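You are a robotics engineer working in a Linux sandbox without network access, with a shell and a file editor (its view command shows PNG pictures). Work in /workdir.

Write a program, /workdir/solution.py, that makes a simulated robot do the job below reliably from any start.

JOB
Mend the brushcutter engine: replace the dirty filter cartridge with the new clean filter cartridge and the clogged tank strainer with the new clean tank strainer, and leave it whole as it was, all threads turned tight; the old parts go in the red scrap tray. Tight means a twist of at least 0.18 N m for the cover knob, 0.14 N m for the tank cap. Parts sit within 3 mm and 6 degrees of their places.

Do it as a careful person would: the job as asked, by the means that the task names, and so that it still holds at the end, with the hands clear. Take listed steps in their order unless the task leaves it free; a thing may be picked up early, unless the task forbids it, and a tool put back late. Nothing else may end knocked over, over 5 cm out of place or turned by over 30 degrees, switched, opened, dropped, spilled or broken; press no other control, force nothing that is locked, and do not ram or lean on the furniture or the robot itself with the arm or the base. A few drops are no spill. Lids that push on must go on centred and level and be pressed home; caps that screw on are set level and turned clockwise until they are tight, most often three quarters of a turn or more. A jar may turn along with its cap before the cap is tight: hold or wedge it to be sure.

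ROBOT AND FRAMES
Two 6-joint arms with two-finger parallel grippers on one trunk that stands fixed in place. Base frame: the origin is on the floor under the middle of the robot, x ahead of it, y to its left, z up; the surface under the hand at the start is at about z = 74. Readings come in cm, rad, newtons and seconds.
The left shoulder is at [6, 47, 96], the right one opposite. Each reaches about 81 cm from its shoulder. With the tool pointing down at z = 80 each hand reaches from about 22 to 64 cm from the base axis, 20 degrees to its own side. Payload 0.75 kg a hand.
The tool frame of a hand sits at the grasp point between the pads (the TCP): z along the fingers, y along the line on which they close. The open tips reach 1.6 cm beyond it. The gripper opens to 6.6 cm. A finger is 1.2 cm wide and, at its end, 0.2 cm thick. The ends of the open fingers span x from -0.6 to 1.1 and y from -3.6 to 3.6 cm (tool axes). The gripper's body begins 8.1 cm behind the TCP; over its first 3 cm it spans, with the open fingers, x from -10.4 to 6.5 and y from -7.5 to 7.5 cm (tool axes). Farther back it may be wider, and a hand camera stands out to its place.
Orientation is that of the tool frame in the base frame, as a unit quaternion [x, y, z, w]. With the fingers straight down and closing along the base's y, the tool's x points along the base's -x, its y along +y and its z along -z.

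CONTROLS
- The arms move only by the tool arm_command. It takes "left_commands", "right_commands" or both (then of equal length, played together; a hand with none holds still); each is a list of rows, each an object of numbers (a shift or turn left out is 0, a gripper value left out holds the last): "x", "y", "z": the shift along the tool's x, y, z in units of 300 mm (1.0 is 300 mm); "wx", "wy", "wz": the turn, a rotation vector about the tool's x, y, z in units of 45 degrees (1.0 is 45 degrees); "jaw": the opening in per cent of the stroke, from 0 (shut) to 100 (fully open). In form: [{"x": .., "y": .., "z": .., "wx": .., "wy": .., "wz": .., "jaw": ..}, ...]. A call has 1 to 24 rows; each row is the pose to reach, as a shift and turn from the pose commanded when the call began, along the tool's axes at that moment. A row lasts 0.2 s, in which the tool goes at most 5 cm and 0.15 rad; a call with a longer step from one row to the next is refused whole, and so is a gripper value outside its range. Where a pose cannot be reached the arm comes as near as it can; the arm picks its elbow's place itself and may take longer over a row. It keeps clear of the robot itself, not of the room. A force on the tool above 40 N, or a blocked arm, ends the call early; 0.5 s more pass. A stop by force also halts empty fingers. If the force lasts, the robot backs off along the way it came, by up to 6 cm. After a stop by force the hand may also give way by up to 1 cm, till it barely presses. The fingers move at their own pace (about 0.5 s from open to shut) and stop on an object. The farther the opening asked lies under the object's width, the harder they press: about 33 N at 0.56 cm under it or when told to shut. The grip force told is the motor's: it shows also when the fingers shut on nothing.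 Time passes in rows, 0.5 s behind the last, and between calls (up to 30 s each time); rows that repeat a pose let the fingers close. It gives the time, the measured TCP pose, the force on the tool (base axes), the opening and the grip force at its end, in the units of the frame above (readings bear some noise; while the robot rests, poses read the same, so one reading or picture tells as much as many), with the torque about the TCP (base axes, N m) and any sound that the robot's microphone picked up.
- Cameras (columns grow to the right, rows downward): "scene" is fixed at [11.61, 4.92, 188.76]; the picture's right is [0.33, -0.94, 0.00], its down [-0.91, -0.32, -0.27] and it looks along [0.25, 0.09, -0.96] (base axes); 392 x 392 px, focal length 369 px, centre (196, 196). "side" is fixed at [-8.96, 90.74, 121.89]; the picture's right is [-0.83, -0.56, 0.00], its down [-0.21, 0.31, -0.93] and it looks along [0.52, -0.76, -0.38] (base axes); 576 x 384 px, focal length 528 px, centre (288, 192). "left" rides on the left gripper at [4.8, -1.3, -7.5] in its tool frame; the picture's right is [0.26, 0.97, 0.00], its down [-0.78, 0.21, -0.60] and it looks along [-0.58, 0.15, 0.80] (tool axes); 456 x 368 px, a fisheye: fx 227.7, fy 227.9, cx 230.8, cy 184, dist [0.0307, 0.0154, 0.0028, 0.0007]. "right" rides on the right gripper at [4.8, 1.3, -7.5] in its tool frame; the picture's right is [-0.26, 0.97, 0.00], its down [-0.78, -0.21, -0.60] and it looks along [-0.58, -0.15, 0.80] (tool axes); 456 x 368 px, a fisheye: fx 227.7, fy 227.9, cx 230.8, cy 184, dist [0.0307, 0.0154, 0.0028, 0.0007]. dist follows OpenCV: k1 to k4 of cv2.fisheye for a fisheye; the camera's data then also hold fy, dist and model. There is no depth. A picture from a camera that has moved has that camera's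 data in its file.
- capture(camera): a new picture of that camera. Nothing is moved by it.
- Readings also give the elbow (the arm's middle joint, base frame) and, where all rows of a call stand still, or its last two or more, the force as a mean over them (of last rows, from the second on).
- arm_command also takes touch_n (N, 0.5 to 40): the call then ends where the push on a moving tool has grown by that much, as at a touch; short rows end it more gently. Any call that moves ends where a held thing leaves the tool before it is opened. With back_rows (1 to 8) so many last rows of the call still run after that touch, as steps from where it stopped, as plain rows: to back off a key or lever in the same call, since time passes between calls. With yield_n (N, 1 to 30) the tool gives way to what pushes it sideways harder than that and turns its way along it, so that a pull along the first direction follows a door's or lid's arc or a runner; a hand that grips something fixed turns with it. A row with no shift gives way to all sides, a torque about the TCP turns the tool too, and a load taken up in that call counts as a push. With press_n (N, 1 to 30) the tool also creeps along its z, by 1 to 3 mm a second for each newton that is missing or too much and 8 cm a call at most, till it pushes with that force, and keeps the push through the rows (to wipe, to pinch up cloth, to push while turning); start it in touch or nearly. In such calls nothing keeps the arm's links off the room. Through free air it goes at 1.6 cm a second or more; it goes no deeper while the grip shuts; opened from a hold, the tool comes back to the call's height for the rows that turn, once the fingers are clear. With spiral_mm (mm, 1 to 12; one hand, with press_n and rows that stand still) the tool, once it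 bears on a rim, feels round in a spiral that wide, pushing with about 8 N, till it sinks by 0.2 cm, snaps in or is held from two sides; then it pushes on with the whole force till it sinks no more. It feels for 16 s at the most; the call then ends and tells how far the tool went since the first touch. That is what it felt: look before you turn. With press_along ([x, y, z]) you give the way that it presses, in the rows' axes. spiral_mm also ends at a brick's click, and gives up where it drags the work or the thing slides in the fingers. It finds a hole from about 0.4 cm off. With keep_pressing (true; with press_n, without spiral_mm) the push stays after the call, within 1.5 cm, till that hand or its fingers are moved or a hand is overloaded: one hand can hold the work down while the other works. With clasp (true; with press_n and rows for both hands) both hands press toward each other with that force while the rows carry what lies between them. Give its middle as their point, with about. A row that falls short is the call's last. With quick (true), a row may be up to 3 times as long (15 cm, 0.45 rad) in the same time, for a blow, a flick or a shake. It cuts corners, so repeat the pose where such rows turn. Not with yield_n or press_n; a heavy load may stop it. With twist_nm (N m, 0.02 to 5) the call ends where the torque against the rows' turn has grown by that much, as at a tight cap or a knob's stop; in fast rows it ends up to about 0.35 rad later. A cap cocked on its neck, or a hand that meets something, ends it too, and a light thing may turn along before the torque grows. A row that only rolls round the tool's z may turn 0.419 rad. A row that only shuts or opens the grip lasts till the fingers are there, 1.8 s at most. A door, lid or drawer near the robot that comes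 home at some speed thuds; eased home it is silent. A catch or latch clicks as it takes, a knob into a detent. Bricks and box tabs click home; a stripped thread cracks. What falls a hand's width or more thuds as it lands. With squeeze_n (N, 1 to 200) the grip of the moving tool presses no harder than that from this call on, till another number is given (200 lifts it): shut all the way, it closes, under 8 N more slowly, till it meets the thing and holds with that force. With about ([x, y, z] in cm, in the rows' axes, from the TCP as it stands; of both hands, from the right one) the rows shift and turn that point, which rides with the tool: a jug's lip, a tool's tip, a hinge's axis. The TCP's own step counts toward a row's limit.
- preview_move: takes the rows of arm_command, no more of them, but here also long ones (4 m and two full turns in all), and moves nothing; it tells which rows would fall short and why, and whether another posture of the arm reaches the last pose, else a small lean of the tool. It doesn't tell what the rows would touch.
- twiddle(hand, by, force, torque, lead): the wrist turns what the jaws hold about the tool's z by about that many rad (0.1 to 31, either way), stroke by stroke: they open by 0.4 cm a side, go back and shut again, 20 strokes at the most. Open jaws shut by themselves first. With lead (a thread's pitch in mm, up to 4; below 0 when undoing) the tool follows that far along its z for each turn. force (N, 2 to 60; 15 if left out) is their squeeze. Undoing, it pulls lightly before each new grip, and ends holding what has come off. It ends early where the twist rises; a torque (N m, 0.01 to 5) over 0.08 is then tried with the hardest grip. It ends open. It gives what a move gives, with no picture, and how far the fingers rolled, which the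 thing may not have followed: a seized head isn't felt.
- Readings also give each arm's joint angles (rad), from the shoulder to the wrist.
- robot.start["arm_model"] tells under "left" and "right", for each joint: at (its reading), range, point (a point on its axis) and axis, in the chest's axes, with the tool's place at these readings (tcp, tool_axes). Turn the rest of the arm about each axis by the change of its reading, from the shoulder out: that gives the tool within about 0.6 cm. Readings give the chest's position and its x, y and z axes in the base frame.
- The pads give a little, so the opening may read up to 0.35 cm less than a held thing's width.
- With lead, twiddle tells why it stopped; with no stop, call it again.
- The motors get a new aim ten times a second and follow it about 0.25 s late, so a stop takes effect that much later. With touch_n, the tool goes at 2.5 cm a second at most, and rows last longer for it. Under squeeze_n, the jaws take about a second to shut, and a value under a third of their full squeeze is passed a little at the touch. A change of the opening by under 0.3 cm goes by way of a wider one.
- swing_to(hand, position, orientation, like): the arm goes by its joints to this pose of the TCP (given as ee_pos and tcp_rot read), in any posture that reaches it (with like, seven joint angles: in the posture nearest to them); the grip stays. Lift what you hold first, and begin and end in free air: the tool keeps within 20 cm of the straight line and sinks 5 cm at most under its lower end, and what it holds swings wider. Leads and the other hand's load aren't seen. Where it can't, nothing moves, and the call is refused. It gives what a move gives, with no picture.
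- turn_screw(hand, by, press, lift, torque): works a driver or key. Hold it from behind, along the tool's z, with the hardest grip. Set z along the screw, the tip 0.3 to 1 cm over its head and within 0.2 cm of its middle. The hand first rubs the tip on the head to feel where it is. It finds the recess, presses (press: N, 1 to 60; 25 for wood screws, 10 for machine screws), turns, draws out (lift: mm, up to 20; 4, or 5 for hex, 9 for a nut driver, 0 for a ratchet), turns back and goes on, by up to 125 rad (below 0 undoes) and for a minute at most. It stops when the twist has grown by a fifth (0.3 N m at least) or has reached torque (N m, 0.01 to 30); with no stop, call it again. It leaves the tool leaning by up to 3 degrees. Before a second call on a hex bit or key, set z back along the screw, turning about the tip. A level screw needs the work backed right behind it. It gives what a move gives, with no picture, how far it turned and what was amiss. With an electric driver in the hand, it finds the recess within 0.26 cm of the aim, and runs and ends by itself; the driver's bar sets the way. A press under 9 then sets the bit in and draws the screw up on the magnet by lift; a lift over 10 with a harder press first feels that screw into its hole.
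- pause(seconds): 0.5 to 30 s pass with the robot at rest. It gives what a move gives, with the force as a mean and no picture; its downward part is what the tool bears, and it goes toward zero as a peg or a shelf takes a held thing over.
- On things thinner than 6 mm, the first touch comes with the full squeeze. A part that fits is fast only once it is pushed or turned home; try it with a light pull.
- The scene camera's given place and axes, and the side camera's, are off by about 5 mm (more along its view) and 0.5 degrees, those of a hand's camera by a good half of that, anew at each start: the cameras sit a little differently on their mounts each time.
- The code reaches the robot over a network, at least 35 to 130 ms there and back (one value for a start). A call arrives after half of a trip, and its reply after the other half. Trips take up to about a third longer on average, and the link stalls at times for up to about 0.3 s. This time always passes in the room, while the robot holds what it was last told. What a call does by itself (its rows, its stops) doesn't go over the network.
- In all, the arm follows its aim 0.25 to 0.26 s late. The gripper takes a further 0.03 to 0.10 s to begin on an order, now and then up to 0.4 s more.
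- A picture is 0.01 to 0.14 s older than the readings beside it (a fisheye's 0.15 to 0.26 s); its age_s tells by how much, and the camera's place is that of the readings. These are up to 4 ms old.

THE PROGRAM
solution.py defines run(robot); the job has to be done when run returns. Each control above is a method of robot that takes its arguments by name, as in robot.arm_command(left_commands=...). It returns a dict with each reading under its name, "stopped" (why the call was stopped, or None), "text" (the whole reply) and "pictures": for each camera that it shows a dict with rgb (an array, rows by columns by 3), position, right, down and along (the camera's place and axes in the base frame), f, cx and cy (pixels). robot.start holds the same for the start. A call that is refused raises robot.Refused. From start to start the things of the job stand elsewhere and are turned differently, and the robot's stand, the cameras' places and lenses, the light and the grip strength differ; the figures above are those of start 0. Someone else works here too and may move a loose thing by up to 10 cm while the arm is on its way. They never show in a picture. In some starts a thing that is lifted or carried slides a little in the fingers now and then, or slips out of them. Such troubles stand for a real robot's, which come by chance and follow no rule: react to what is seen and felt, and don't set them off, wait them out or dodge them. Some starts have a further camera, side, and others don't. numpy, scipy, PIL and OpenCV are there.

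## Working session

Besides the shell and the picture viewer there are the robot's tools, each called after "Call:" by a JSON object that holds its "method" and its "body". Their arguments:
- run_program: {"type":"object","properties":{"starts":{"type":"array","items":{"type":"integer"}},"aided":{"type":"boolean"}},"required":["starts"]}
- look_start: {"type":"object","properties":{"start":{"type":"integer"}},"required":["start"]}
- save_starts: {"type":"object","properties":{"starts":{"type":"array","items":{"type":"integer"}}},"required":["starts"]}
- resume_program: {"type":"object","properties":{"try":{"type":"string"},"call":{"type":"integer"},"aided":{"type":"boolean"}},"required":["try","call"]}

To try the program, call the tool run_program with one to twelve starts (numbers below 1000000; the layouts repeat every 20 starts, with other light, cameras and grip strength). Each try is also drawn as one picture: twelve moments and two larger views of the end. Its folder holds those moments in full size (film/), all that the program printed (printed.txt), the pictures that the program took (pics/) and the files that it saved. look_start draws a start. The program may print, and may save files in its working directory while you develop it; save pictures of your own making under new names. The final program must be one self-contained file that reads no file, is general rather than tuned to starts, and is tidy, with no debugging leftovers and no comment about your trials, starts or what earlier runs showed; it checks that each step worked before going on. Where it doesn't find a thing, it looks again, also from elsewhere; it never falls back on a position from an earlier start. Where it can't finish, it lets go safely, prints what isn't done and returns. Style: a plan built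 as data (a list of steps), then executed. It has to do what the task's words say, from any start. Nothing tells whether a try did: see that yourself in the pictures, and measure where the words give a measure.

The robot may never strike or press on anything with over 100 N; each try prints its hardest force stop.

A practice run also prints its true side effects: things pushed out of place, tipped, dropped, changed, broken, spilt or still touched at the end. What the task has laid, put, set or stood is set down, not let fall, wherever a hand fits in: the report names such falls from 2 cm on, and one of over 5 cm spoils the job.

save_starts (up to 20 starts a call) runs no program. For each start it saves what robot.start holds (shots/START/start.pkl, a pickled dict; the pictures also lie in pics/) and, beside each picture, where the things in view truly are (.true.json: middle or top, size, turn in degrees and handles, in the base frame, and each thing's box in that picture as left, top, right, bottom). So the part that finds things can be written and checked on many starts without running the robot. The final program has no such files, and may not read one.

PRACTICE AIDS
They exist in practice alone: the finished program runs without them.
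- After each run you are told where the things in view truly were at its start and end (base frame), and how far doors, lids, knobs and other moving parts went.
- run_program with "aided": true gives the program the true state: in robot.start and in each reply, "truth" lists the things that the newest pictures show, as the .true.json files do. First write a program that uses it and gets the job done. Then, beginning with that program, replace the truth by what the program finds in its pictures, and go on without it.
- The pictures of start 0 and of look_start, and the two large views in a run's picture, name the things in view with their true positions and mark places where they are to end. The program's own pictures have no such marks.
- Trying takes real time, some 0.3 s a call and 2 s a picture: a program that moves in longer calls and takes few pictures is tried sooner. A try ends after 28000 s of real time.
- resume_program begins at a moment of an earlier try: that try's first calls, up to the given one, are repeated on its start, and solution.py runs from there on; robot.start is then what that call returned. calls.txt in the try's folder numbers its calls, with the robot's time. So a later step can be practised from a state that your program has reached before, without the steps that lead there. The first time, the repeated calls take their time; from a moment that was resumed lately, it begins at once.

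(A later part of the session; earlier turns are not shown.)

Call:
{"method": "run_program", "body": {"starts": [100,102,105,108,109,110,113,114,115,117,118,119], "aided": true}}

```text
start 100: the program ran to its end; ended at 1617 s after 1017 calls; force stops 0; side effects: none; picture: runs/010_start100/film.png
truly, at the start (base frame, cm): brushcutter engine middle [37.3, 7.6, 83.1], turned -86.0 degrees; clean filter cartridge middle [50.4, 30.7, 75.7], turned -38.0 degrees; clean tank strainer middle [25.0, 42.4, 76.1], turned 33.0 degrees; filter cover middle [38.1, -2.4, 86.5], turned -86.0 degrees; cover knob middle [38.1, -2.4, 90.5], turned -86.0 degrees; tank cap middle [35.0, 18.0, 84.1], turned -86.0 degrees; engine scrap top [44.4, -21.7, 74.4], turned -117.0 degrees; red scrap tray middle [44.4, -21.7, 75.5], turned -117.0 degrees; service parts tray middle [37.5, 34.0, 74.6], turned -90.0 degrees
truly, at the end (base frame, cm): brushcutter engine middle [37.4, 7.6, 83.1], turned -85.0 degrees; clean filter cartridge middle [38.3, -2.5, 85.8], turned -85.0 degrees; clean tank strainer middle [25.0, 42.4, 76.1], turned 33.0 degrees; filter cover middle [38.3, -2.3, 86.5], turned -85.0 degrees; cover knob middle [38.3, -2.4, 90.5], turned -130.0 degrees; tank cap middle [37.7, 64.8, 75.5], turned -32.0 degrees; dirty filter cartridge middle [45.5, -25.6, 76.1], turned -151.0 degrees; clogged tank strainer middle [23.3, -5.5, 76.1], turned -131.0 degrees; engine scrap top [44.4, -21.7, 74.4], turned -117.0 degrees; service parts tray middle [37.5, 34.0, 74.6], turned -90.0 degrees; red scrap tray middle [44.4, -21.7, 75.5], turned -117.0 degrees
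scrap clogged strainer: the fingers missed the clogged strainer
scrap clogged strainer: the fingers missed the clogged strainer
scrap clogged strainer: the fingers missed the clogged strainer
scrap clogged strainer: the fingers missed the clogged strainer
scrap clogged strainer: the fingers missed the clogged strainer
scrap clogged strainer: the fingers missed the clogged strainer
Not done: scrap clogged strainer; fit clean strainer; fit tank cap; tighten tank cap

start 102: the program ran to its end; ended at 1308 s after 896 calls; force stops 0; side effects: none; picture: runs/010_start102/film.png
truly, at the start (base frame, cm): brushcutter engine middle [47.1, 6.1, 83.1], turned -84.0 degrees; clean filter cartridge middle [31.3, 18.4, 75.7], turned 120.0 degrees; clean tank strainer middle [42.7, 43.2, 76.1], turned -178.0 degrees; filter cover middle [48.1, -3.9, 86.5], turned -84.0 degrees; cover knob middle [48.1, -3.9, 90.5], turned -84.0 degrees; tank cap middle [44.6, 16.4, 84.1], turned -84.0 degrees; engine scrap top [49.9, -23.3, 74.4], turned -64.0 degrees; red scrap tray middle [49.9, -23.3, 75.5], turned -64.0 degrees; service parts tray middle [44.9, 33.1, 74.6], turned -92.0 degrees
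truly, at the end (base frame, cm): brushcutter engine middle [47.2, 5.8, 83.1], turned -84.0 degrees; clean filter cartridge middle [48.2, -4.1, 85.8], turned 139.0 degrees; clean tank strainer middle [42.7, 43.2, 76.1], turned -178.0 degrees; filter cover middle [48.2, -4.1, 86.5], turned -84.0 degrees; cover knob middle [48.2, -4.2, 90.7], turned 38.0 degrees; tank cap middle [44.7, 16.1, 84.1], turned -84.0 degrees; dirty filter cartridge middle [51.9, -19.2, 76.1], turned -149.0 degrees; engine scrap top [49.9, -23.3, 74.4], turned -64.0 degrees; service parts tray middle [44.9, 33.1, 74.6], turned -92.0 degrees
tighten cover knob: the cover knob isn't where it was expected
tighten cover knob: the cover knob isn't where it was expected
tighten cover knob: the cover knob isn't where it was expected
tighten cover knob: the cover knob isn't where it was expected
tighten cover knob: the cover knob isn't where it was expected
tighten cover knob: the cover knob isn't where it was expected
Not done: tighten cover knob; take off tank cap; scrap clogged strainer; fit clean strainer; fit tank cap; tighten tank cap

start 105: the program ran to its end; ended at 1871 s after 1283 calls; force stops 0; side effects: none; picture: runs/010_start105/film.png
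truly, at the start (base frame, cm): brushcutter engine middle [43.7, 11.5, 83.1], turned -81.0 degrees; clean filter cartridge middle [36.4, 35.6, 75.7], turned 155.0 degrees; clean tank strainer middle [42.0, 43.8, 76.5], turned -8.0 degrees; filter cover middle [45.3, 1.6, 86.5], turned -81.0 degrees; cover knob middle [45.3, 1.6, 90.5], turned -81.0 degrees; tank cap middle [40.5, 21.6, 84.1], turned -81.0 degrees; engine scrap top [43.6, -19.2, 74.4], turned -115.0 degrees; service parts tray middle [48.3, 39.2, 74.6], turned -99.0 degrees
truly, at the end (base frame, cm): brushcutter engine middle [42.0, 11.5, 83.1], turned -87.0 degrees; clean filter cartridge middle [42.5, 1.4, 85.8], turned 132.0 degrees; clean tank strainer middle [40.0, 21.8, 82.9], turned -56.0 degrees; filter cover middle [42.4, 1.6, 86.5], turned 91.0 degrees; cover knob middle [42.4, 1.5, 90.5], turned -55.0 degrees; tank cap middle [41.0, 58.9, 75.5], turned -53.0 degrees; dirty filter cartridge middle [45.1, -23.0, 76.1], turned -96.0 degrees; clogged tank strainer middle [42.7, -15.5, 76.5], turned -127.0 degrees; engine scrap top [43.7, -19.2, 74.4], turned -115.0 degrees; service parts tray middle [48.2, 39.2, 74.6], turned -98.0 degrees
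fit cover knob: the cover knob doesn't go down
fit clean strainer: the clean strainer isn't where it was expected
fit clean strainer: the clean strainer isn't where it was expected
fit clean strainer: the fingers missed the clean strainer
fit clean strainer: the clean strainer isn't where it was expected
fit clean strainer: the clean strainer isn't where it was expected
fit clean strainer: the clean strainer isn't where it was expected
Not done: fit clean strainer; fit tank cap; tighten tank cap

start 108: the program ran to its end; ended at 1799 s after 1208 calls; force stops 0; side effects: none; picture: runs/010_start108/film.png
truly, at the start (base frame, cm): brushcutter engine middle [46.7, 11.8, 83.1], turned -60.0 degrees; clean filter cartridge middle [42.8, 34.9, 76.1], turned 143.0 degrees; clean tank strainer middle [58.6, 43.4, 76.1], turned -42.0 degrees; filter cover middle [51.6, 3.1, 86.5], turned -60.0 degrees; cover knob middle [51.6, 3.1, 90.5], turned -60.0 degrees; tank cap middle [40.2, 20.2, 84.1], turned -60.0 degrees; engine scrap top [56.6, -19.1, 74.4], turned -84.0 degrees; service parts tray middle [45.3, 39.0, 74.6], turned -91.0 degrees
truly, at the end (base frame, cm): brushcutter engine middle [45.9, 11.3, 83.1], turned -64.0 degrees; clean filter cartridge middle [50.4, 2.4, 85.8], turned -148.0 degrees; clean tank strainer middle [58.6, 43.4, 76.1], turned -42.0 degrees; filter cover middle [39.8, -26.4, 77.0], turned -91.0 degrees; cover knob middle [40.9, 55.0, 74.9], turned 27.0 degrees; tank cap middle [39.9, 20.1, 84.1], turned -64.0 degrees; dirty filter cartridge middle [59.9, -16.5, 76.1], turned -47.0 degrees; engine scrap top [56.7, -19.1, 74.4], turned -84.0 degrees; service parts tray middle [45.3, 39.0, 74.6],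 turned -91.0 degrees
take off filter cover: the filter cover isn't where it was expected
take off filter cover: the filter cover isn't where it was expected
take off filter cover: the filter cover isn't where it was expected
take off filter cover: the filter cover isn't where it was expected
take off filter cover: the filter cover isn't where it was expected
scrap dirty cartridge: the dirty cartridge doesn't go down
scrap dirty cartridge: the dirty cartridge isn't where it was expected
fit clean cartridge: the clean cartridge isn't where it was expected
fit clean cartridge: the clean cartridge isn't where it was expected
fit clean cartridge: the clean cartridge isn't where it was expected
fit clean cartridge: the clean cartridge isn't where it was expected
fit clean cartridge: the clean cartridge isn't where it was expected
fit clean cartridge: the clean cartridge isn't where it was expected
Not done: fit clean cartridge; fit filter cover; fit cover knob; tighten cover knob; take off tank cap; scrap clogged strainer; fit clean strainer; fit tank cap; tighten tank cap

start 109: the program ran to its end; ended at 1818 s after 1269 calls; force stops 0; side effects: none; picture: runs/010_start109/film.png
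truly, at the start (base frame, cm): brushcutter engine middle [48.1, 6.3, 83.1], turned -82.0 degrees; clean filter cartridge middle [41.5, 42.5, 76.1], turned 87.0 degrees; clean tank strainer middle [32.0, 23.3, 76.1], turned -174.0 degrees; filter cover middle [49.6, -3.6, 86.5], turned -82.0 degrees; cover knob middle [49.6, -3.6, 90.5], turned -82.0 degrees; tank cap middle [45.1, 16.5, 84.1], turned -82.0 degrees; engine scrap top [39.3, -22.8, 74.4], turned -112.0 degrees; service parts tray middle [37.6, 38.0, 74.6], turned -77.0 degrees; engine service leaflet middle [72.9, 32.3, 87.3], turned -98.0 degrees
truly, at the end (base frame, cm): brushcutter engine middle [48.2, 6.2, 83.1], turned -81.0 degrees; clean filter cartridge middle [49.7, -3.7, 85.8], turned -56.0 degrees; clean tank strainer middle [45.1, 16.3, 82.9], turned -169.0 degrees; filter cover middle [49.8, -3.7, 86.5], turned -70.0 degrees; cover knob middle [49.8, -3.7, 90.5], turned -95.0 degrees; tank cap middle [40.7, 55.1, 75.5], turned -53.0 degrees; dirty filter cartridge middle [41.2, -26.4, 76.1], turned -115.0 degrees; clogged tank strainer middle [38.3, -19.2, 76.5], turned -77.0 degrees; engine scrap top [39.3, -22.8, 74.4], turned -112.0 degrees; service parts tray middle [37.6, 38.0, 74.6], turned -77.0 degrees; red scrap tray middle [39.3, -22.8, 75.5], turned -112.0 degrees
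fit clean cartridge: the clean cartridge isn't where it was expected
fit clean strainer: the clean strainer isn't where it was expected
fit clean strainer: the clean strainer isn't where it was expected
fit clean strainer: the clean strainer isn't where it was expected
fit clean strainer: the clean strainer isn't where it was expected
fit clean strainer: the clean strainer isn't where it was expected
fit clean strainer: the clean strainer isn't where it was expected
Not done: fit clean strainer; fit tank cap; tighten tank cap

start 110: the program ran to its end; ended at 1703 s after 1155 calls; force stops 0; side effects: none; picture: runs/010_start110/film.png
truly, at the start (base frame, cm): brushcutter engine middle [41.9, 7.5, 83.1], turned -83.0 degrees; clean filter cartridge middle [30.2, 31.8, 75.7], turned -130.0 degrees; clean tank strainer middle [34.4, 43.7, 76.1], turned 56.0 degrees; filter cover middle [43.0, -2.4, 86.5], turned -83.0 degrees; cover knob middle [43.0, -2.4, 90.5], turned -83.0 degrees; tank cap middle [39.1, 17.8, 84.1], turned -83.0 degrees; engine scrap top [47.8, -21.4, 74.4], turned -84.0 degrees; red scrap tray middle [47.8, -21.4, 75.5], turned -84.0 degrees; service parts tray middle [41.3, 33.8, 74.6], turned -88.0 degrees
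truly, at the end (base frame, cm): brushcutter engine middle [42.0, 7.0, 83.1], turned -83.0 degrees; clean filter cartridge middle [43.3, -2.8, 85.8], turned 25.0 degrees; clean tank strainer middle [39.4, 17.2, 82.9], turned 16.0 degrees; filter cover middle [43.2, -2.8, 86.5], turned -63.0 degrees; cover knob middle [43.2, -2.9, 90.5], turned -112.0 degrees; tank cap middle [41.1, 55.3, 75.5], turned -53.0 degrees; dirty filter cartridge middle [47.7, -19.3, 76.1], turned -153.0 degrees; clogged tank strainer middle [51.2, -23.8, 76.5], turned -31.0 degrees; engine scrap top [47.8, -21.4, 74.4], turned -84.0 degrees; service parts tray middle [41.3, 33.8, 74.6], turned -88.0 degrees
scrap dirty cartridge: the scrap tray isn't where it was expected
fit clean strainer: the clean strainer isn't where it was expected
fit clean strainer: the clean strainer isn't where it was expected
fit clean strainer: the clean strainer isn't where it was expected
fit clean strainer: the clean strainer isn't where it was expected
fit clean strainer: the clean strainer isn't where it was expected
fit clean strainer: the clean strainer isn't where it was expected
Not done: fit clean strainer; fit tank cap; tighten tank cap

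start 113: the program ran to its end; ended at 1718 s after 1172 calls; force stops 0; side effects: none; picture: runs/010_start113/film.png
truly, at the start (base frame, cm): brushcutter engine middle [47.0, 6.1, 83.1], turned -101.0 degrees; clean filter cartridge middle [54.1, 28.4, 75.7], turned 169.0 degrees; clean tank strainer middle [29.4, 31.5, 76.1], turned 92.0 degrees; filter cover middle [45.1, -3.7, 86.5], turned -101.0 degrees; cover knob middle [45.1, -3.7, 90.5], turned -101.0 degrees; tank cap middle [47.5, 16.7, 84.1], turned -101.0 degrees; engine scrap top [43.2, -23.5, 74.4], turned -84.0 degrees; service parts tray middle [42.5, 34.0, 74.6], turned -90.0 degrees
truly, at the end (base frame, cm): brushcutter engine middle [47.0, 5.9, 83.1], turned -101.0 degrees; clean filter cartridge middle [45.2, -3.8, 85.8], turned -174.0 degrees; clean tank strainer middle [47.6, 16.5, 82.9], turned 69.0 degrees; filter cover middle [45.2, -3.8, 86.5], turned -107.0 degrees; cover knob middle [45.2, -3.9, 90.5], turned -46.0 degrees; tank cap middle [40.1, 55.4, 75.5], turned -70.0 degrees; dirty filter cartridge middle [40.1, -20.9, 76.1], turned -141.0 degrees; clogged tank strainer middle [47.4, -25.6, 76.5], turned 150.0 degrees; engine scrap top [43.2, -23.5, 74.4], turned -84.0 degrees; service parts tray middle [42.5, 34.0, 74.6], turned -90.0 degrees; red scrap tray middle [43.2, -23.5, 75.5], turned -84.0 degrees
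fit clean cartridge: the clean cartridge isn't where it was expected
fit clean strainer: the clean strainer isn't where it was expected
fit clean strainer: the clean strainer isn't where it was expected
fit clean strainer: the clean strainer isn't where it was expected
fit clean strainer: the clean strainer isn't where it was expected
fit clean strainer: the clean strainer isn't where it was expected
fit clean strainer: the clean strainer isn't where it was expected
Not done: fit clean strainer; fit tank cap; tighten tank cap

start 114: the program ran to its end; ended at 1121 s after 771 calls; force stops 0; side effects: none; picture: runs/010_start114/film.png
truly, at the start (base frame, cm): brushcutter engine middle [44.1, 7.2, 83.1], turned -68.0 degrees; clean filter cartridge middle [55.9, 31.7, 75.7], turned -54.0 degrees; clean tank strainer middle [35.1, 39.8, 76.5], turned -114.0 degrees; filter cover middle [47.8, -2.1, 86.5], turned -68.0 degrees; cover knob middle [47.8, -2.1, 90.5], turned -68.0 degrees; tank cap middle [38.8, 16.4, 84.1], turned -68.0 degrees; engine scrap top [44.1, -23.5, 74.4], turned -82.0 degrees; red scrap tray middle [44.1, -23.5, 75.5], turned -82.0 degrees; service parts tray middle [41.1, 35.2, 74.6], turned -83.0 degrees
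truly, at the end (base frame, cm): brushcutter engine middle [44.0, 7.1, 83.1], turned -69.0 degrees; clean filter cartridge middle [47.8, -2.2, 85.8], turned -3.0 degrees; clean tank strainer middle [35.1, 39.8, 76.5], turned -114.0 degrees; filter cover middle [47.7, -2.2, 86.5], turned -67.0 degrees; cover knob middle [61.0, 18.7, 75.7], turned -33.0 degrees; tank cap middle [38.8, 16.3, 84.1], turned -69.0 degrees; dirty filter cartridge middle [40.9, -21.4, 76.1], turned -100.0 degrees; engine scrap top [44.1, -23.5, 74.4], turned -82.0 degrees; service parts tray middle [41.1, 35.2, 74.6], turned -83.0 degrees; red scrap tray middle [44.1, -23.5, 75.5], turned -82.0 degrees
fit cover knob: the cover knob isn't where it was expected
fit cover knob: the cover knob isn't where it was expected
fit cover knob: the cover knob isn't where it was expected
fit cover knob: the cover knob isn't where it was expected
fit cover knob: the cover knob isn't where it was expected
fit cover knob: the cover knob isn't where it was expected
Not done: fit cover knob; tighten cover knob; take off tank cap; scrap clogged strainer; fit clean strainer; fit tank cap; tighten tank cap

start 115: the program ran to its end; ended at 1872 s after 1306 calls; force stops 0; side effects: none; picture: runs/010_start115/film.png
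truly, at the start (base frame, cm): brushcutter engine middle [47.9, 8.1, 83.1], turned -95.0 degrees; clean filter cartridge middle [30.4, 19.7, 75.7], turned 98.0 degrees; clean tank strainer middle [54.0, 28.1, 76.1], turned -12.0 degrees; filter cover middle [47.0, -1.9, 86.5], turned -95.0 degrees; cover knob middle [47.0, -1.9, 90.5], turned -95.0 degrees; tank cap middle [47.4, 18.6, 84.1], turned -95.0 degrees; engine scrap top [44.6, -21.9, 74.4], turned -60.0 degrees; service parts tray middle [42.5, 34.0, 74.6], turned -90.0 degrees; engine service leaflet middle [70.0, 35.4, 87.3], turned -92.0 degrees; red scrap tray middle [44.6, -21.9, 75.5], turned -60.0 degrees
truly, at the end (base frame, cm): brushcutter engine middle [48.2, 7.7, 83.1], turned -94.0 degrees; clean filter cartridge middle [47.4, -2.2, 85.8], turned 145.0 degrees; clean tank strainer middle [47.5, 18.2, 82.9], turned -45.0 degrees; filter cover middle [47.4, -2.2, 86.5], turned -96.0 degrees; cover knob middle [47.5, -2.2, 90.5], turned -106.0 degrees; tank cap middle [40.6, 55.1, 75.5], turned -70.0 degrees; dirty filter cartridge middle [40.8, -20.8, 76.1], turned -86.0 degrees; clogged tank strainer middle [48.6, -22.7, 76.5], turned -122.0 degrees; engine scrap top [44.6, -21.8, 74.4], turned -60.0 degrees; service parts tray middle [42.5, 34.0, 74.6], turned -90.0 degrees
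fit clean cartridge: the clean cartridge isn't where it was expected
fit clean strainer: the clean strainer isn't where it was expected
fit clean strainer: the clean strainer isn't where it was expected
fit clean strainer: the clean strainer isn't where it was expected
fit clean strainer: the clean strainer isn't where it was expected
fit clean strainer: the clean strainer isn't where it was expected
fit clean strainer: the clean strainer isn't where it was expected
Not done: fit clean strainer; fit tank cap; tighten tank cap

start 117: the program ran to its end; ended at 1439 s after 996 calls; force stops 0; side effects: none; picture: runs/010_start117/film.png
truly, at the start (base frame, cm): brushcutter engine middle [50.7, 11.0, 83.1], turned -99.0 degrees; clean filter cartridge middle [46.6, 37.7, 76.1], turned 111.0 degrees; clean tank strainer middle [40.8, 46.3, 76.5], turned 137.0 degrees; filter cover middle [49.2, 1.1, 86.5], turned -99.0 degrees; cover knob middle [49.2, 1.1, 90.5], turned -99.0 degrees; tank cap middle [50.9, 21.6, 84.1], turned -99.0 degrees; engine scrap top [52.7, -17.7, 74.4], turned -76.0 degrees; service parts tray middle [45.2, 42.0, 74.6], turned -79.0 degrees
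truly, at the end (base frame, cm): brushcutter engine middle [48.9, 11.0, 83.1], turned -105.0 degrees; clean filter cartridge middle [46.3, 1.4, 85.8], turned 115.0 degrees; clean tank strainer middle [50.3, 21.4, 82.9], turned 91.0 degrees; filter cover middle [46.3, 1.4, 86.5], turned -110.0 degrees; cover knob middle [46.3, 1.4, 90.5], turned -141.0 degrees; tank cap middle [50.3, 21.5, 84.1], turned -133.0 degrees; dirty filter cartridge middle [55.1, -14.1, 76.1], turned -149.0 degrees; clogged tank strainer middle [50.7, -21.0, 76.5], turned -174.0 degrees; engine scrap top [52.7, -17.7, 74.4], turned -76.0 degrees; service parts tray middle [45.2, 42.0, 74.6], turned -79.0 degrees
fit clean cartridge: the clean cartridge isn't where it was expected
Done: both parts are renewed and the engine is closed.

start 118: the program ran to its end; ended at 1479 s after 1000 calls; force stops 0; side effects: none; picture: runs/010_start118/film.png
truly, at the start (base frame, cm): brushcutter engine middle [45.6, 7.9, 83.1], turned -82.0 degrees; clean filter cartridge middle [41.4, 35.3, 76.1], turned -83.0 degrees; clean tank strainer middle [55.8, 34.6, 76.1], turned -119.0 degrees; filter cover middle [47.0, -2.1, 86.5], turned -82.0 degrees; cover knob middle [47.0, -2.1, 90.5], turned -82.0 degrees; tank cap middle [42.7, 18.1, 84.1], turned -82.0 degrees; engine scrap top [47.1, -23.2, 74.4], turned -119.0 degrees; service parts tray middle [38.2, 34.9, 74.6], turned -83.0 degrees; red scrap tray middle [47.1, -23.2, 75.5], turned -119.0 degrees; engine service leaflet middle [73.1, 34.2, 87.3], turned -81.0 degrees
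truly, at the end (base frame, cm): brushcutter engine middle [45.9, 7.5, 83.1], turned -82.0 degrees; clean filter cartridge middle [47.3, -2.3, 85.8], turned -77.0 degrees; clean tank strainer middle [42.9, 17.6, 82.9], turned -143.0 degrees; filter cover middle [47.4, -2.3, 86.5], turned -66.0 degrees; cover knob middle [47.3, -2.4, 90.5], turned -40.0 degrees; tank cap middle [42.8, 17.7, 84.1], turned -120.0 degrees; dirty filter cartridge middle [51.2, -22.0, 76.1], turned -142.0 degrees; clogged tank strainer middle [43.9, -24.0, 76.5], turned -86.0 degrees; engine scrap top [47.1, -23.2, 74.4], turned -119.0 degrees; service parts tray middle [38.2, 34.9, 74.6], turned -83.0 degrees; red scrap tray middle [47.1, -23.2, 75.5], turned -119.0 degrees
fit clean cartridge: the clean cartridge isn't where it was expected
tighten cover knob: the cover knob isn't where it was expected
Done: both parts are renewed and the engine is closed.

start 119: the program ran to its end; ended at 1540 s after 994 calls; force stops 0; side effects: none; picture: runs/010_start119/film.png
truly, at the start (base frame, cm): brushcutter engine middle [39.2, 6.5, 83.1], turned -98.0 degrees; clean filter cartridge middle [55.5, 18.7, 75.7], turned -83.0 degrees; clean tank strainer middle [29.6, 36.2, 76.1], turned 49.0 degrees; filter cover middle [37.9, -3.5, 86.5], turned -98.0 degrees; cover knob middle [37.9, -3.5, 90.5], turned -98.0 degrees; tank cap middle [39.1, 17.1, 84.1], turned -98.0 degrees; engine scrap top [45.2, -24.8, 74.4], turned -82.0 degrees; service parts tray middle [44.1, 37.9, 74.6], turned -85.0 degrees; red scrap tray middle [45.2, -24.8, 75.5], turned -82.0 degrees; engine service leaflet middle [72.7, 32.1, 87.3], turned -98.0 degrees
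truly, at the end (base frame, cm): brushcutter engine middle [39.2, 6.4, 83.1], turned -98.0 degrees; clean filter cartridge middle [37.8, -3.6, 85.8], turned -131.0 degrees; clean tank strainer middle [39.1, 16.9, 82.9], turned 12.0 degrees; filter cover middle [37.9, -3.5, 86.5], turned -100.0 degrees; cover knob middle [37.8, -3.5, 90.5], turned 99.0 degrees; tank cap middle [41.2, 55.1, 75.5], turned -68.0 degrees; dirty filter cartridge middle [42.2, -22.3, 76.1], turned -147.0 degrees; clogged tank strainer middle [48.8, -27.1, 76.5], turned -74.0 degrees; engine scrap top [45.2, -24.8, 74.4], turned -82.0 degrees; service parts tray middle [44.1, 37.9, 74.6], turned -85.0 degrees; red scrap tray middle [45.2, -24.8, 75.5], turned -82.0 degrees
fit clean strainer: the clean strainer isn't where it was expected
fit clean strainer: the clean strainer isn't where it was expected
fit clean strainer: the clean strainer isn't where it was expected
fit clean strainer: the clean strainer isn't where it was expected
fit clean strainer: the clean strainer isn't where it was expected
fit clean strainer: the clean strainer isn't where it was expected
Not done: fit clean strainer; fit tank cap; tighten tank cap
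```

```bash
cd /workdir && grep -v "stroke\|  at " runs/010_start118/dev.txt | awk '/pinch|saw cover knob|saw tank cap|approach/{n++; if(n>5) next} !/pinch|saw cover knob|saw tank cap|approach/{n=0} {print}' | cut -c1-170 | head -230
```

```text
[0 0s] STEP take off cover knob ([45.6, 7.9, 83.1], -82.0, 0)
[57 68s] calibrated 189 0.2
[57 68s]  leg cover knob right lean 30 sw 0+-50 -> -20+-0 on the bench [ 31.  -19.   75.8]
[61 105s]   saw cover knob [47.06 -1.58 91.4 ] err [0.06 0.52 0.  ] score 0.67 tilt 0
[64 109s]   approach [47.04 -1.58 92.04] off [ 0.12 -0.07  0.04] deg [ 0.1 -0.1  0.1] F [ 0.3 -0.1  0.9]
[65 111s]   pinch 3.19 22.1 top in tool [0.36 0.07 0.39] F [ 0.1 -0.6  0.6]
[70 119s]   saw cover knob [47.03 -1.64 91.44] err [0.03 0.46 0.04] score 0.73 tilt 0
[71 121s]   pinch 3.06 22.8 top in tool [ 0.57 -0.04  0.39] F [-2.7 -5.3  1.6]
[204 340s]   lift True [46.93 -2.09 93.27] F [ 1.1  2.5 -2.2]
[210 345s]   hold [ 0.2  -0.03  0.48] lean 30.0 err [0.06 0.41 0.07] tilt 0.8 0 None
[216 355s]   hold [ 0.22 -0.01  0.45] lean 30.0 err [-0.22  0.1   0.08] tilt 0.1 1 None
[220 359s]   hold [ 0.22 -0.01  0.44] lean 30.0 err [-0.21  0.06  0.02] tilt 0.2 2 None
[223 363s]   approach [ 30.97 -19.01  76.9 ] off [ 0.07 -0.01 -0.01] deg [ 0.2 -0.3 -0.2] F [ 0.2 -0.8  1.3]
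[223 363s]   set down to 76.3
[225 365s]   lower True [ 31.07 -19.09  76.36] F [-2.4 -3.   7. ]
[230 370s]   saw cover knob [ 31.3  -18.92  75.71] err [-0.1   0.08 -0.09] score 0.67 tilt 0
[230 370s] STEP take off filter cover ([45.6, 7.6, 83.1], -83.0, 0)
[230 370s]  leg filter cover right lean 25 sw 0+-0 -> -20+-0 on the bench [ 43.  -43.   80.1]
[233 376s]   saw filter cover [46.97 -1.83 89.7 ] err [0.07 0.37 0.1 ] score 0.72 tilt 0
[236 380s]   approach [47.02 -1.78 90.41] off [0.06 0.19 0.04] deg [-0.1 -0.1 -0.1] F [-4.3 -5.3 -0.9]
[237 381s]   pinch 3.4 21.5 top in tool [0.66 0.11 0.56] F [-1.2 -1.   0.2]
[238 383s]   lift True [47.17 -1.63 90.98] F [ 5.9  7.3 -7.1]
[244 390s]   hold [ 0.74 -0.    0.63] lean 25.0 err [ 0.04  0.37 -0.44] tilt 0.7 4 None
[250 401s]   hold [0.76 0.04 0.61] lean 25.0 err [-0.04  0.39 -0.28] tilt 0.3 4 None
[256 407s]   hold [0.74 0.03 0.63] lean 25.0 err [ 0.04  0.38 -0.28] tilt 0.4 4 None
[259 411s]   approach [ 43.39 -43.13  81.58] off [0.02 0.05 0.02] deg [0.  0.1 0.1] F [1.  0.9 2. ]
[259 411s]   set down to 80.98
[262 414s]   lower True [ 43.63 -43.18  81.08] F [-2.5  0.2 14.3]
[267 419s]   saw filter cover [ 43.15 -42.95  80.36] err [0.15 0.45 0.26] score 0.69 tilt 0
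[267 419s] STEP scrap dirty cartridge ([45.6, 7.6, 83.1], -83.0, 0)
[267 419s]  leg dirty cartridge right lean 25 sw 40+-0 -> 0+-0 in the scrap tray [ 51.   -21.78  77.8 ]
[271 425s]   saw dirty cartridge [47.05 -1.84 87.54] err [0.15 0.36 0.04] score 0.78 tilt 0
[277 433s]   approach [47.05 -1.77 87.56] off [-0.01  0.02 -0.06] deg [-0.1  0.   0.1] F [-3.4 -2.2  1.3]
[278 434s]   pinch 5.19 22.6 top in tool [ 0.12 -0.05 -0.13] F [-4.  -4.2  1.3]
[279 436s]   lift True [46.88 -1.66 88.32] F [ 0.2  0.3 -3. ]
[285 443s]   hold [ 0.14 -0.01 -0.17] lean 25.0 err [0.13 0.4  0.05] tilt 0.5 1 None
[291 453s]   hold [ 0.14  0.   -0.17] lean 25.0 err [0.16 0.3  0.2 ] tilt 0.1 0 None
[291 453s]   saw scrap tray [ 47.31 -22.91  77.06] err [0.21 0.29 0.06] score 0.53 tilt 0
[296 458s]   hold [ 0.14  0.   -0.18] lean 25.0 err [0.2  0.32 0.24] tilt 0.4 1 None
[299 462s]   approach [ 51.29 -21.72  78.3 ] off [0.04 0.1  0.09] deg [ 0.2 -0.2 -0.1] F [1.2 1.2 1.7]
[299 462s]   set down to 77.7
[302 464s]   lower True [ 51.48 -21.57  77.9 ] F [-3.9 -1.6 10.4]
[306 468s]   saw dirty cartridge [ 51.28 -21.64  78.04] err [0.08 0.36 0.24] score 0.95 tilt 0
[306 468s] STEP fit clean cartridge ([45.6, 7.6, 83.1], -83.0, 0)
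[306 468s]  leg clean cartridge left lean 15 sw 0+-0 -> 60+-0 on the bench [31.  -1.  77.4]
[310 477s]    xx locate Failed the clean cartridge isn't where it was expected
[310 477s] RECOVER
[371 548s]  leg clean cartridge left lean 15 sw 0+-0 -> 60+-0 on the bench [31.  -1.  77.4]
[374 576s]   saw clean cartridge [38.4  32.11 77.78] err [-0.1   0.51 -0.02] score 0.99 tilt 0
[377 580s]   approach [38.63 32.   77.71] off [-0.01  0.08 -0.03] deg [ 0.2  0.  -0. ] F [-2.9  0.8  1.5]
[378 581s]   pinch 5.32 22.5 top in tool [ 0.31 -0.06 -0.16] F [-0.9 -0.4  1.3]
[379 582s]   lift True [38.68 32.1  78.7 ] F [ 0.9  0.  -3.8]
[382 585s]   hold [ 0.32  0.05 -0.19] lean 15.0 err [-0.05  0.49 -0.02] tilt 0.1 1 None
[387 594s]   hold [ 0.31  0.05 -0.17] lean 15.0 err [ 0.33  0.52 -0.29] tilt 2.0 2 None
[391 599s]   hold [ 0.32  0.05 -0.17] lean 15.0 err [ 0.39  0.4  -0.24] tilt 0.4 1 None
[394 602s]   approach [31.35 -1.06 77.91] off [-0.03  0.14 -0.2 ] deg [0.5 0.3 0. ] F [-1.   4.2  0.9]
[394 602s]   set down to 77.31
[398 606s]   lower True [31.41 -1.14 77.15] F [-1.6  7.   9. ]
[403 612s]   saw clean cartridge [31.01 -1.07 77.25] err [ 0.31  0.43 -0.15] score 1.0 tilt 0
[403 612s]  leg clean cartridge right lean 20 sw 0+-0 -> 0+-0 on the engine [47.13 -1.8  87.5 ]
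[407 622s]   saw clean cartridge [30.79 -1.37 77.44] err [0.09 0.13 0.04] score 0.99 tilt 0
[410 626s]   approach [30.87 -1.23 77.42] off [-0.03  0.02 -0.02] deg [ 0.2  0.1 -0.2] F [-2.6 -4.2  1.6]
[411 627s]   pinch 5.29 22.2 top in tool [ 0.24 -0.16 -0.11] F [-1.4 -2.   0.8]
[412 628s]   lift True [30.67 -1.26 78.18] F [-0.2 -0.5 -3.4]
[418 634s]   hold [ 0.22 -0.02 -0.1 ] lean 20.0 err [ 0.11  0.15 -0.08] tilt 0.9 1 None
[422 640s]   hold [ 0.21 -0.02 -0.09] lean 20.0 err [ 0.    0.32 -0.37] tilt 5.7 5 None
[422 640s]   saw air box [47.09 -1.86 84.13] err [0.27 0.47 0.23] score 0.61 tilt 0
[425 643s]   hold [ 0.22 -0.02 -0.1 ] lean 20.0 err [ 0.07  0.47 -0.  ] tilt 0.3 1 None
[434 655s]   approach [47.24 -1.67 88.98] off [ 0.07 -0.04  0.05] deg [ 0.1 -0.2 -0.1] F [0.8 0.8 0.7]
[434 655s]   set down to 87.48
[439 659s]   lower True [47.23 -1.59 87.54] F [-2.6  0.1  8.7]
[443 663s]   saw clean cartridge [46.97 -1.86 87.58] err [0.07 0.34 0.08] score 0.92 tilt 0
[443 663s] STEP fit filter cover ([45.6, 7.6, 83.1], -83.0, 0)
[443 663s]  leg filter cover right lean 25 sw -20+-0 -> 0+-0 on the engine [46.97 -1.86 89.6 ]
[449 672s]   saw filter cover [ 43.17 -42.94  80.33] err [0.17 0.46 0.23] score 0.7 tilt 0
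[452 676s]   approach [ 43.24 -42.95  81.05] off [-0.1  -0.01  0.01] deg [-0.1  0.2  0.2] F [-2.7 -0.8  1.7]
[453 678s]   pinch 3.35 22.5 top in tool [0.5  0.07 0.59] F [-2.  -0.5  2. ]
[454 680s]   lift True [ 43.12 -43.07  81.98] F [-0.1 -0.6 -3.3]
[460 685s]   hold [ 0.55 -0.01  0.61] lean 25.0 err [0.24 0.36 0.09] tilt 0.8 1 None
[464 694s]   hold [ 0.56 -0.01  0.53] lean 25.0 err [-0.02  0.2  -0.25] tilt 3.5 4 None
[464 694s]   saw clean cartridge [47.03 -1.78 87.51] err [0.13 0.42 0.01] score 0.93 tilt 0
[467 697s]   hold [0.61 0.03 0.52] lean 25.0 err [ 0.12  0.45 -0.03] tilt 0.3 1 None
[470 701s]   approach [47.28 -1.55 94.33] off [-0.04  0.05  0.05] deg [-0.3  0.1  0.1] F [-0.8 -0.6  0.8]
[470 701s]   set down to 90.33
[473 704s]   lower True [47.32 -1.41 93.53] F [ 0.  -0.2  7.1]
[474 707s]   RUB (0.15,) [47.31 -1.61 92.91] F [-5.7 -5.9 -1.8]
[480 712s]   lower True [47.27 -1.59 91.25] F [-7.6 -7.4  7.5]
[481 715s]   RUB (0.3,) [47.37 -1.56 90.63] F [-9.2 -8.7  1.3]
[482 716s]   lower True [47.39 -1.52 90.43] F [-7. -6. 12.]
[486 720s]   saw filter cover [47.02 -1.8  89.67] err [0.12 0.4  0.07] score 0.72 tilt 0
[486 720s] STEP fit cover knob ([45.6, 7.6, 83.1], -83.0, 0)
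[486 720s]  leg cover knob right lean 30 sw -50+-0 -> 0+-50 on the engine [47.02 -1.8  91.4 ]
[490 726s]   saw cover knob [ 31.44 -18.88  75.74] err [ 0.04  0.12 -0.06] score 0.64 tilt 0
[493 730s]   approach [ 31.43 -18.88  76.38] off [-0.08 -0.03 -0.11] deg [ 0.1 -0.1 -0.1] F [-2.1 -1.5  2.3]
[494 732s]   pinch 3.09 22.4 top in tool [ 0.25 -0.03  0.5 ] F [-1.8 -1.7  2. ]
[495 734s]   lift True [ 31.56 -18.76  77.36] F [ 1.4  2.8 -3.6]
[498 736s]   hold [ 0.22 -0.04  0.42] lean 30.0 err [ 0.06  0.09 -0.01] tilt 0.8 1 None
[502 743s]   hold [ 0.21 -0.04  0.46] lean 30.0 err [0.11 0.46 0.02] tilt 0.4 1 None
[502 743s]   saw filter cover [47.07 -1.81 89.64] err [0.17 0.39 0.04] score 0.81 tilt 0
[505 745s]   hold [ 0.21 -0.04  0.46] lean 30.0 err [0.13 0.44 0.02] tilt 0.2 1 None
[508 749s]   approach [47.01 -1.82 93.9 ] off [ 0.03 -0.03 -0.03] deg [ 0.   0.  -0.2] F [0.4 1.4 1.7]
[508 749s]   set down to 92.5
[513 753s]   lower True [47.06 -1.81 92.5 ] F [-4.4 -5.5 12.2]
[517 757s]   saw cover knob [47.05 -1.85 92.01] err [0.15 0.45 0.01] score 0.65 tilt 0
[517 757s] STEP tighten cover knob ([45.6, 7.6, 83.1], -83.0, 0)
[520 760s]   saw cover knob [47.11 -1.97 92.12] err [0.21 0.33 0.12] score 0.48 tilt 0
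[523 765s]   approach [47.11 -1.99 92.76] off [-0.09 -0.03  0.  ] deg [-0.3  0.3  0.2] F [-3.8 -2.8  0.7]
[524 767s]   pinch 3.07 22.2 top in tool [ 0.4  -0.05  0.53] F [-5.1 -5.1  0. ]
[526 768s]   lower True [47.09 -1.9  92.76] F [-2.2 -4.4 10.4]
[531 776s]   saw cover knob [47.06 -1.76 91.96] err [ 0.16  0.54 -0.04] score 0.53 tilt 0
[534 780s]   approach [47.06 -1.78 92.6 ] off [0.13 0.04 0.19] deg [ 0.3 -0.5 -0.1] F [-1.3 -0.5  1.2]
[535 782s]   pinch 3.19 22.9 top in tool [0.31 0.02 0.39] F [-2.7 -1.7 -0.3]
[536 783s]   lower True [47.05 -1.62 92.38] F [3.3 1.9 9.7]
[541 791s]   saw cover knob [47.08 -1.77 91.94] err [0.08 0.53 0.04] score 0.54 tilt 0
[544 795s]   approach [47.09 -1.79 92.57] off [-0.1  -0.12 -0.13] deg [-0.3  0.5 -0. ] F [-3.  -2.9  0. ]
[545 797s]   pinch 3.28 22.9 top in tool [ 0.23 -0.02  0.5 ] F [-4.3 -3.9 -0.1]
[550 806s]   saw cover knob [47.09 -1.94 92.01] err [0.09 0.36 0.11] score 0.49 tilt 0
[551 808s]   pinch 3.27 22.6 top in tool [0.61 0.03 0.57] F [-3.  -3.1  0.7]
[562 826s]    xx locate Failed the cover knob isn't where it was expected
[562 826s] RECOVER
[626 919s]   saw cover knob [47.17 -1.71 91.76] err [ 0.17  0.59 -0.14] score 0.46 tilt 0
[629 924s]   approach [47.18 -1.73 92.39] off [0.06 0.03 0.18] deg [ 0.4  0.  -0.1] F [-6.  -5.3 -0.9]
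[630 926s]   pinch 3.07 23.0 top in tool [0.74 0.01 0.56] F [-5.3 -5.3  1.1]
[635 934s]   saw cover knob [47.19 -1.95 91.9 ] err [0.19 0.35 0.1 ] score 0.46 tilt 0
[636 936s]   pinch 3.27 23.2 top in tool [ 0.26 -0.01  0.6 ] F [-4.8 -4.7  0.8]
[728 1097s]    !! {'stopped': 'stopped in row 9 (right hand): the torque grew by the amount asked; the commanded pose is now the measured one', 'stopped in row 9 (right h
[732 1100s]   saw cover knob [47.38 -1.98 91.43] err [0.08 0.42 0.03] score 0.61 tilt 0
[735 1104s]   approach [47.38 -2.   92.07] off [ 0.09 -0.07  0.04] deg [ 0.3 -0.4  0.3] F [-4.5 -4.5 -0.3]
[736 1106s]   pinch 3.06 33.0 top in tool [0.32 0.05 0.56] F [-6.1 -5.6  0.2]
[741 1110s]   wrench True 0.49 [-0.01  0.42  0.49] [ 1.1 -0.8  1.8] swivel 23
[746 1115s]   saw cover knob [47.47 -1.98 91.42] err [0.17 0.42 0.02] score 0.63 tilt 0
[746 1115s] STEP take off tank cap ([45.9, 7.5, 83.1], -82.0, 0)
[746 1115s]  leg tank cap left lean 0 sw -0+-140 -> 0+-0 on the bench [41. 55. 77.]
[751 1127s]   saw tank cap [42.99 18.06 85.55] err [ 0.09  0.36 -0.05] score 0.66 tilt 0
[754 1131s]   approach [42.49 18.04 85.35] off [ 0.05 -0.04  0.05] deg [-0.1 -0.2 -0.2] F [0.9 0.  1.1]
[755 1133s]   pinch 5.06 22.8 top in tool [ 0.42  0.06 -0.25] F [-1.3  0.3  5. ]
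[761 1148s]   saw tank cap [42.99 18.05 85.89] err [ 0.09  0.35 -0.01] score 0.76 tilt 0
[762 1150s]   pinch 4.97 22.9 top in tool [ 0.51  0.05 -0.27] F [ 2.5 -2.9 -0.1]
[772 1177s]   lift True [42.85 18.48 87.02] F [-0.1 -0.6 -3.3]
[778 1183s]   hold [ 0.5   0.05 -0.17] lean 0.0 err [ 0.06  0.4  -0.06] tilt 0.2 1 None
[782 1190s]   hold [ 0.48  0.06 -0.18] lean 0.0 err [-0.22  0.35  0.11] tilt 0.3 0 None
[788 1197s]   hold [ 0.49  0.05 -0.19] lean 0.0 err [-0.25  0.29  0.07] tilt 0.2 0 None
[791 1201s]   approach [41.49 55.06 77.41] off [0.04 0.03 0.01] deg [-0.  -0.2 -0. ] F [-2.6 -1.7  1.2]
[791 1201s]   set down to 76.81
[793 1203s]   lower True [41.71 55.18 76.89] F [-0.8 -0.6  6.3]
[800 1211s]   saw tank cap [41.28 55.1  77.06] err [-0.22  0.3   0.06] score 0.7 tilt 0
[800 1211s] STEP scrap clogged strainer ([45.9, 7.5, 83.1], -82.0, 0)
[800 1211s]  leg clogged strainer left lean 10 sw 0+-0 -> 50+-0 on the bench [31.  -3.  78.2]
[803 1218s]   saw clogged strainer [43.03 18.13 84.94] err [ 0.13  0.53 -0.06] score 0.82 tilt 0
[806 1222s]   approach [43.29 17.92 85.81] off [-0.04 -0.05 -0.04] deg [-0.2  0.1 -0.1] F [-0.9  0.6  1.6]
[807 1224s]   pinch 3.36 22.7 top in tool [0.44 0.07 0.59] F [0.8 0.2 2.7]
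[808 1225s]   lift True [43.24 17.88 86.65] F [ 0.4 -0.8 -2.8]
[814 1232s]   hold [0.53 0.02 0.39] lean 10.0 err [-0.07  0.52  0.1 ] tilt 0.1 0 None
[818 1240s]   hold [0.52 0.02 0.31] lean 10.0 err [ 0.17  0.54 -0.06] tilt 4.1 4 None
[824 1246s]   hold [0.37 0.02 0.6 ] lean 10.0 err [ 0.4   0.36 -0.22] tilt 0.5 1 None
[827 1250s]   approach [31.25 -3.08 79.46] off [ 0.04 -0.04  0.18] deg [-0.1 -0.2 -0.2] F [0.  0.3 1.7]
[827 1250s]   set down to 78.86
[831 1253s]   lower True [31.38 -3.09 78.69] F [-2.   3.9  7. ]
[838 1261s]   saw clogged strainer [31.15 -3.02 78.02] err [ 0.35  0.38 -0.18] score 0.68 tilt 0
[838 1261s]  leg clogged strainer right lean 10 sw 0+-0 -> 0+-0 in the scrap tray [ 41.63 -22.93  78.6 ]
[842 1270s]   saw clogged strainer [30.87 -3.26 78.23] err [0.07 0.14 0.03] score 0.55 tilt 0
[845 1274s]   approach [31.03 -2.96 79.1 ] off [0.02 0.08 0.04] deg [0.1 0.1 0.2] F [-1.7 -3.2  0.7]
[846 1276s]   pinch 3.34 23.0 top in tool [ 0.69 -0.06  0.84] F [-2.4 -4.6  0.6]
[847 1277s]   lift True [31.07 -2.77 80.11] F [ 0.2  0.8 -2.9]
[853 1283s]   hold [0.79 0.01 0.74] lean 10.0 err [-0.    0.09  0.12] tilt 0.6 0 None
[856 1288s]   hold [0.8  0.02 0.71] lean 10.0 err [0.07 0.28 0.19] tilt 0.4 1 None
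[856 1288s]   saw scrap tray [ 47.47 -22.83  76.86] err [ 0.37  0.37 -0.14] score 0.79 tilt 0
[859 1291s]   hold [0.81 0.03 0.7 ] lean 10.0 err [0.04 0.21 0.2 ] tilt 0.2 1 None
[862 1295s]   approach [ 44.25 -23.61  80.03] off [0.16 0.15 0.03] deg [ 0.2 -0.3 -0.1] F [ 0.2 -0.3  1.7]
[862 1295s]   set down to 79.43
[864 1296s]   lower True [ 44.51 -23.41  79.72] F [-1.3 -0.7  9. ]
[869 1301s]   saw clogged strainer [ 44.04 -23.73  78.85] err [0.14 0.27 0.25] score 0.63 tilt 0
[869 1301s] STEP fit clean strainer ([45.9, 7.5, 83.1], -82.0, 0)
[869 1301s]  leg clean strainer left lean 25 sw 0+-0 -> 0+-0 on the engine [43.03 18.13 85.  ]
[876 1312s]   saw clean strainer [55.74 35.11 78.35] err [-0.06  0.51  0.15] score 1.0 tilt 0
[879 1316s]   approach [55.81 35.09 79.36] off [0.09 0.12 0.03] deg [ 0.  -0.3  0. ] F [-3.7  0.7  1. ]
[880 1318s]   pinch 3.34 22.7 top in tool [ 0.62 -0.15  0.84] F [-1.  -0.5  0.9]
[881 1320s]   lift True [55.76 35.12 80.24] F [ 0.1 -1.2 -2.7]
[887 1325s]   hold [0.62 0.04 0.86] lean 25.0 err [-0.03  0.49  0.08] tilt 0.7 1 None
[893 1334s]   hold [0.61 0.06 0.89] lean 25.0 err [ 0.08  0.4  -0.07] tilt 0.4 1 None
[893 1334s]   saw tank neck [42.99 18.16 83.72] err [ 0.08  0.53 -0.18] score 0.95 tilt 0
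[899 1340s]   hold [0.62 0.06 0.87] lean 25.0 err [ 0.09  0.52 -0.09] tilt 0.1 0 None
[902 1343s]   approach [43.1  17.99 89.65] off [ 0.01 -0.05  0.05] deg [-0.1 -0.1 -0.3] F [0.6 0.5 2.4]
[902 1343s]   set down to 86.05
[914 1353s]   lower True [43.12 17.87 85.99] F [-4.2  4.6 15.5]
[918 1358s]   saw clean strainer [43.   18.08 84.91] err [ 0.1   0.48 -0.09] score 0.75 tilt 0
[918 1358s] STEP fit tank cap ([45.9, 7.5, 83.1], -82.0, 0)
[918 1358s]  leg tank cap left lean 0 sw 0+-0 -> -0+-140 on the engine [43.   18.08 85.6 ]
[921 1363s]   saw tank cap [41.25 55.1  77.05] err [-0.25  0.3   0.05] score 0.75 tilt 0
[924 1367s]   approach [41.73 55.21 76.85] off [0.09 0.03 0.09] deg [ 0.1 -0.2 -0.1] F [ 0.8 -0.2  1.3]
[925 1369s]   pinch 5.07 22.5 top in tool [ 0.55 -0.14 -0.17] F [-0.4 -0.2  5.7]
[926 1370s]   lift True [41.54 55.3  77.77] F [ 1.7  0.4 -3.6]
[929 1372s]   hold [ 0.56  0.05 -0.16] lean 0.0 err [-0.19  0.31  0.07] tilt 0.2 0 None
[932 1378s]   hold [ 0.56  0.05 -0.14] lean 0.0 err [ 0.13  0.49 -0.08] tilt 0.4 1 None
[932 1378s]   saw clean strainer [43.05 18.   84.93] err [ 0.15  0.4  -0.07] score 0.93 tilt 0
[935 1381s]   hold [ 0.56  0.05 -0.15] lean 0.0 err [ 0.14  0.45 -0.06] tilt 0.6 1 None
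[938 1385s]   approach [43.46 17.62 88.45] off [-0.02  0.03 -0.09] deg [-0.2  0.   0. ] F [ 0.3 -1.3  1. ]
[938 1385s]   set down to 86.25
[944 1389s]   lower True [43.44 17.78 86.22] F [-0.3  0.9  6.3]
[951 1398s]   saw tank cap [42.99 18.14 86.34] err [ 0.09  0.44 -0.06] score 0.77 tilt 0
[951 1398s] STEP tighten tank cap ([45.9, 7.5, 83.1], -82.0, 0)
[954 1403s]   saw tank cap [42.9  18.1  86.38] err [-0.    0.4  -0.02] score 0.7 tilt 0
[957 1407s]   approach [42.8  18.59 86.18] off [0.08 0.09 0.02] deg [ 0.2 -0.4 -0. ] F [ 0.5 -0.5  1.5]
[958 1408s]   pinch 5.13 22.2 top in tool [ 0.58  0.08 -0.21] F [ 1.9 -1.1  5.6]
[959 1409s]   lower True [42.89 18.67 86.17] F [1.  0.2 9.8]
[965 1424s]   saw tank cap [42.91 18.1  86.07] err [ 0.01  0.4  -0.03] score 0.68 tilt 0
[968 1428s]   approach [42.81 18.59 85.87] off [-0.08 -0.    0.  ] deg [-0.1  0.3 -0. ] F [ 0.8 -0.9  1.6]
[969 1430s]   pinch 5.1 23.0 top in tool [ 0.62  0.06 -0.25] F [-1.  -1.   3.5]
[976 1448s]   saw tank cap [42.92 18.07 85.77] err [ 0.02  0.37 -0.03] score 0.67 tilt 0
[977 1449s]   pinch 4.94 22.9 top in tool [ 0.46  0.01 -0.12] F [ 5.6 -3.3  0.4]
[979 1455s]    !! {'stopped': 'stopped in row 5 (left hand): the torque grew by the amount asked; the commanded pose is now the measured one', 'stopped in row 5 (left han
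[983 1459s]   saw tank cap [42.91 18.14 85.59] err [ 0.11  0.44 -0.01] score 0.79 tilt 0
[986 1463s]   approach [43.41 18.12 85.39] off [ 0.01 -0.04  0.06] deg [-0.1 -0.4  0.5] F [0.4 0.6 0.4]
[987 1464s]   pinch 4.95 33.5 top in tool [ 0.51  0.02 -0.16] F [-1.2  1.5  5. ]
[992 1468s]   wrench True 0.39 [ 0.78 -0.05  0.39] [ 0.5 -0.5  2.4] swivel 24
[999 1476s]   saw tank cap [42.94 18.14 85.57] err [ 0.14  0.44 -0.03] score 0.73 tilt 0
```

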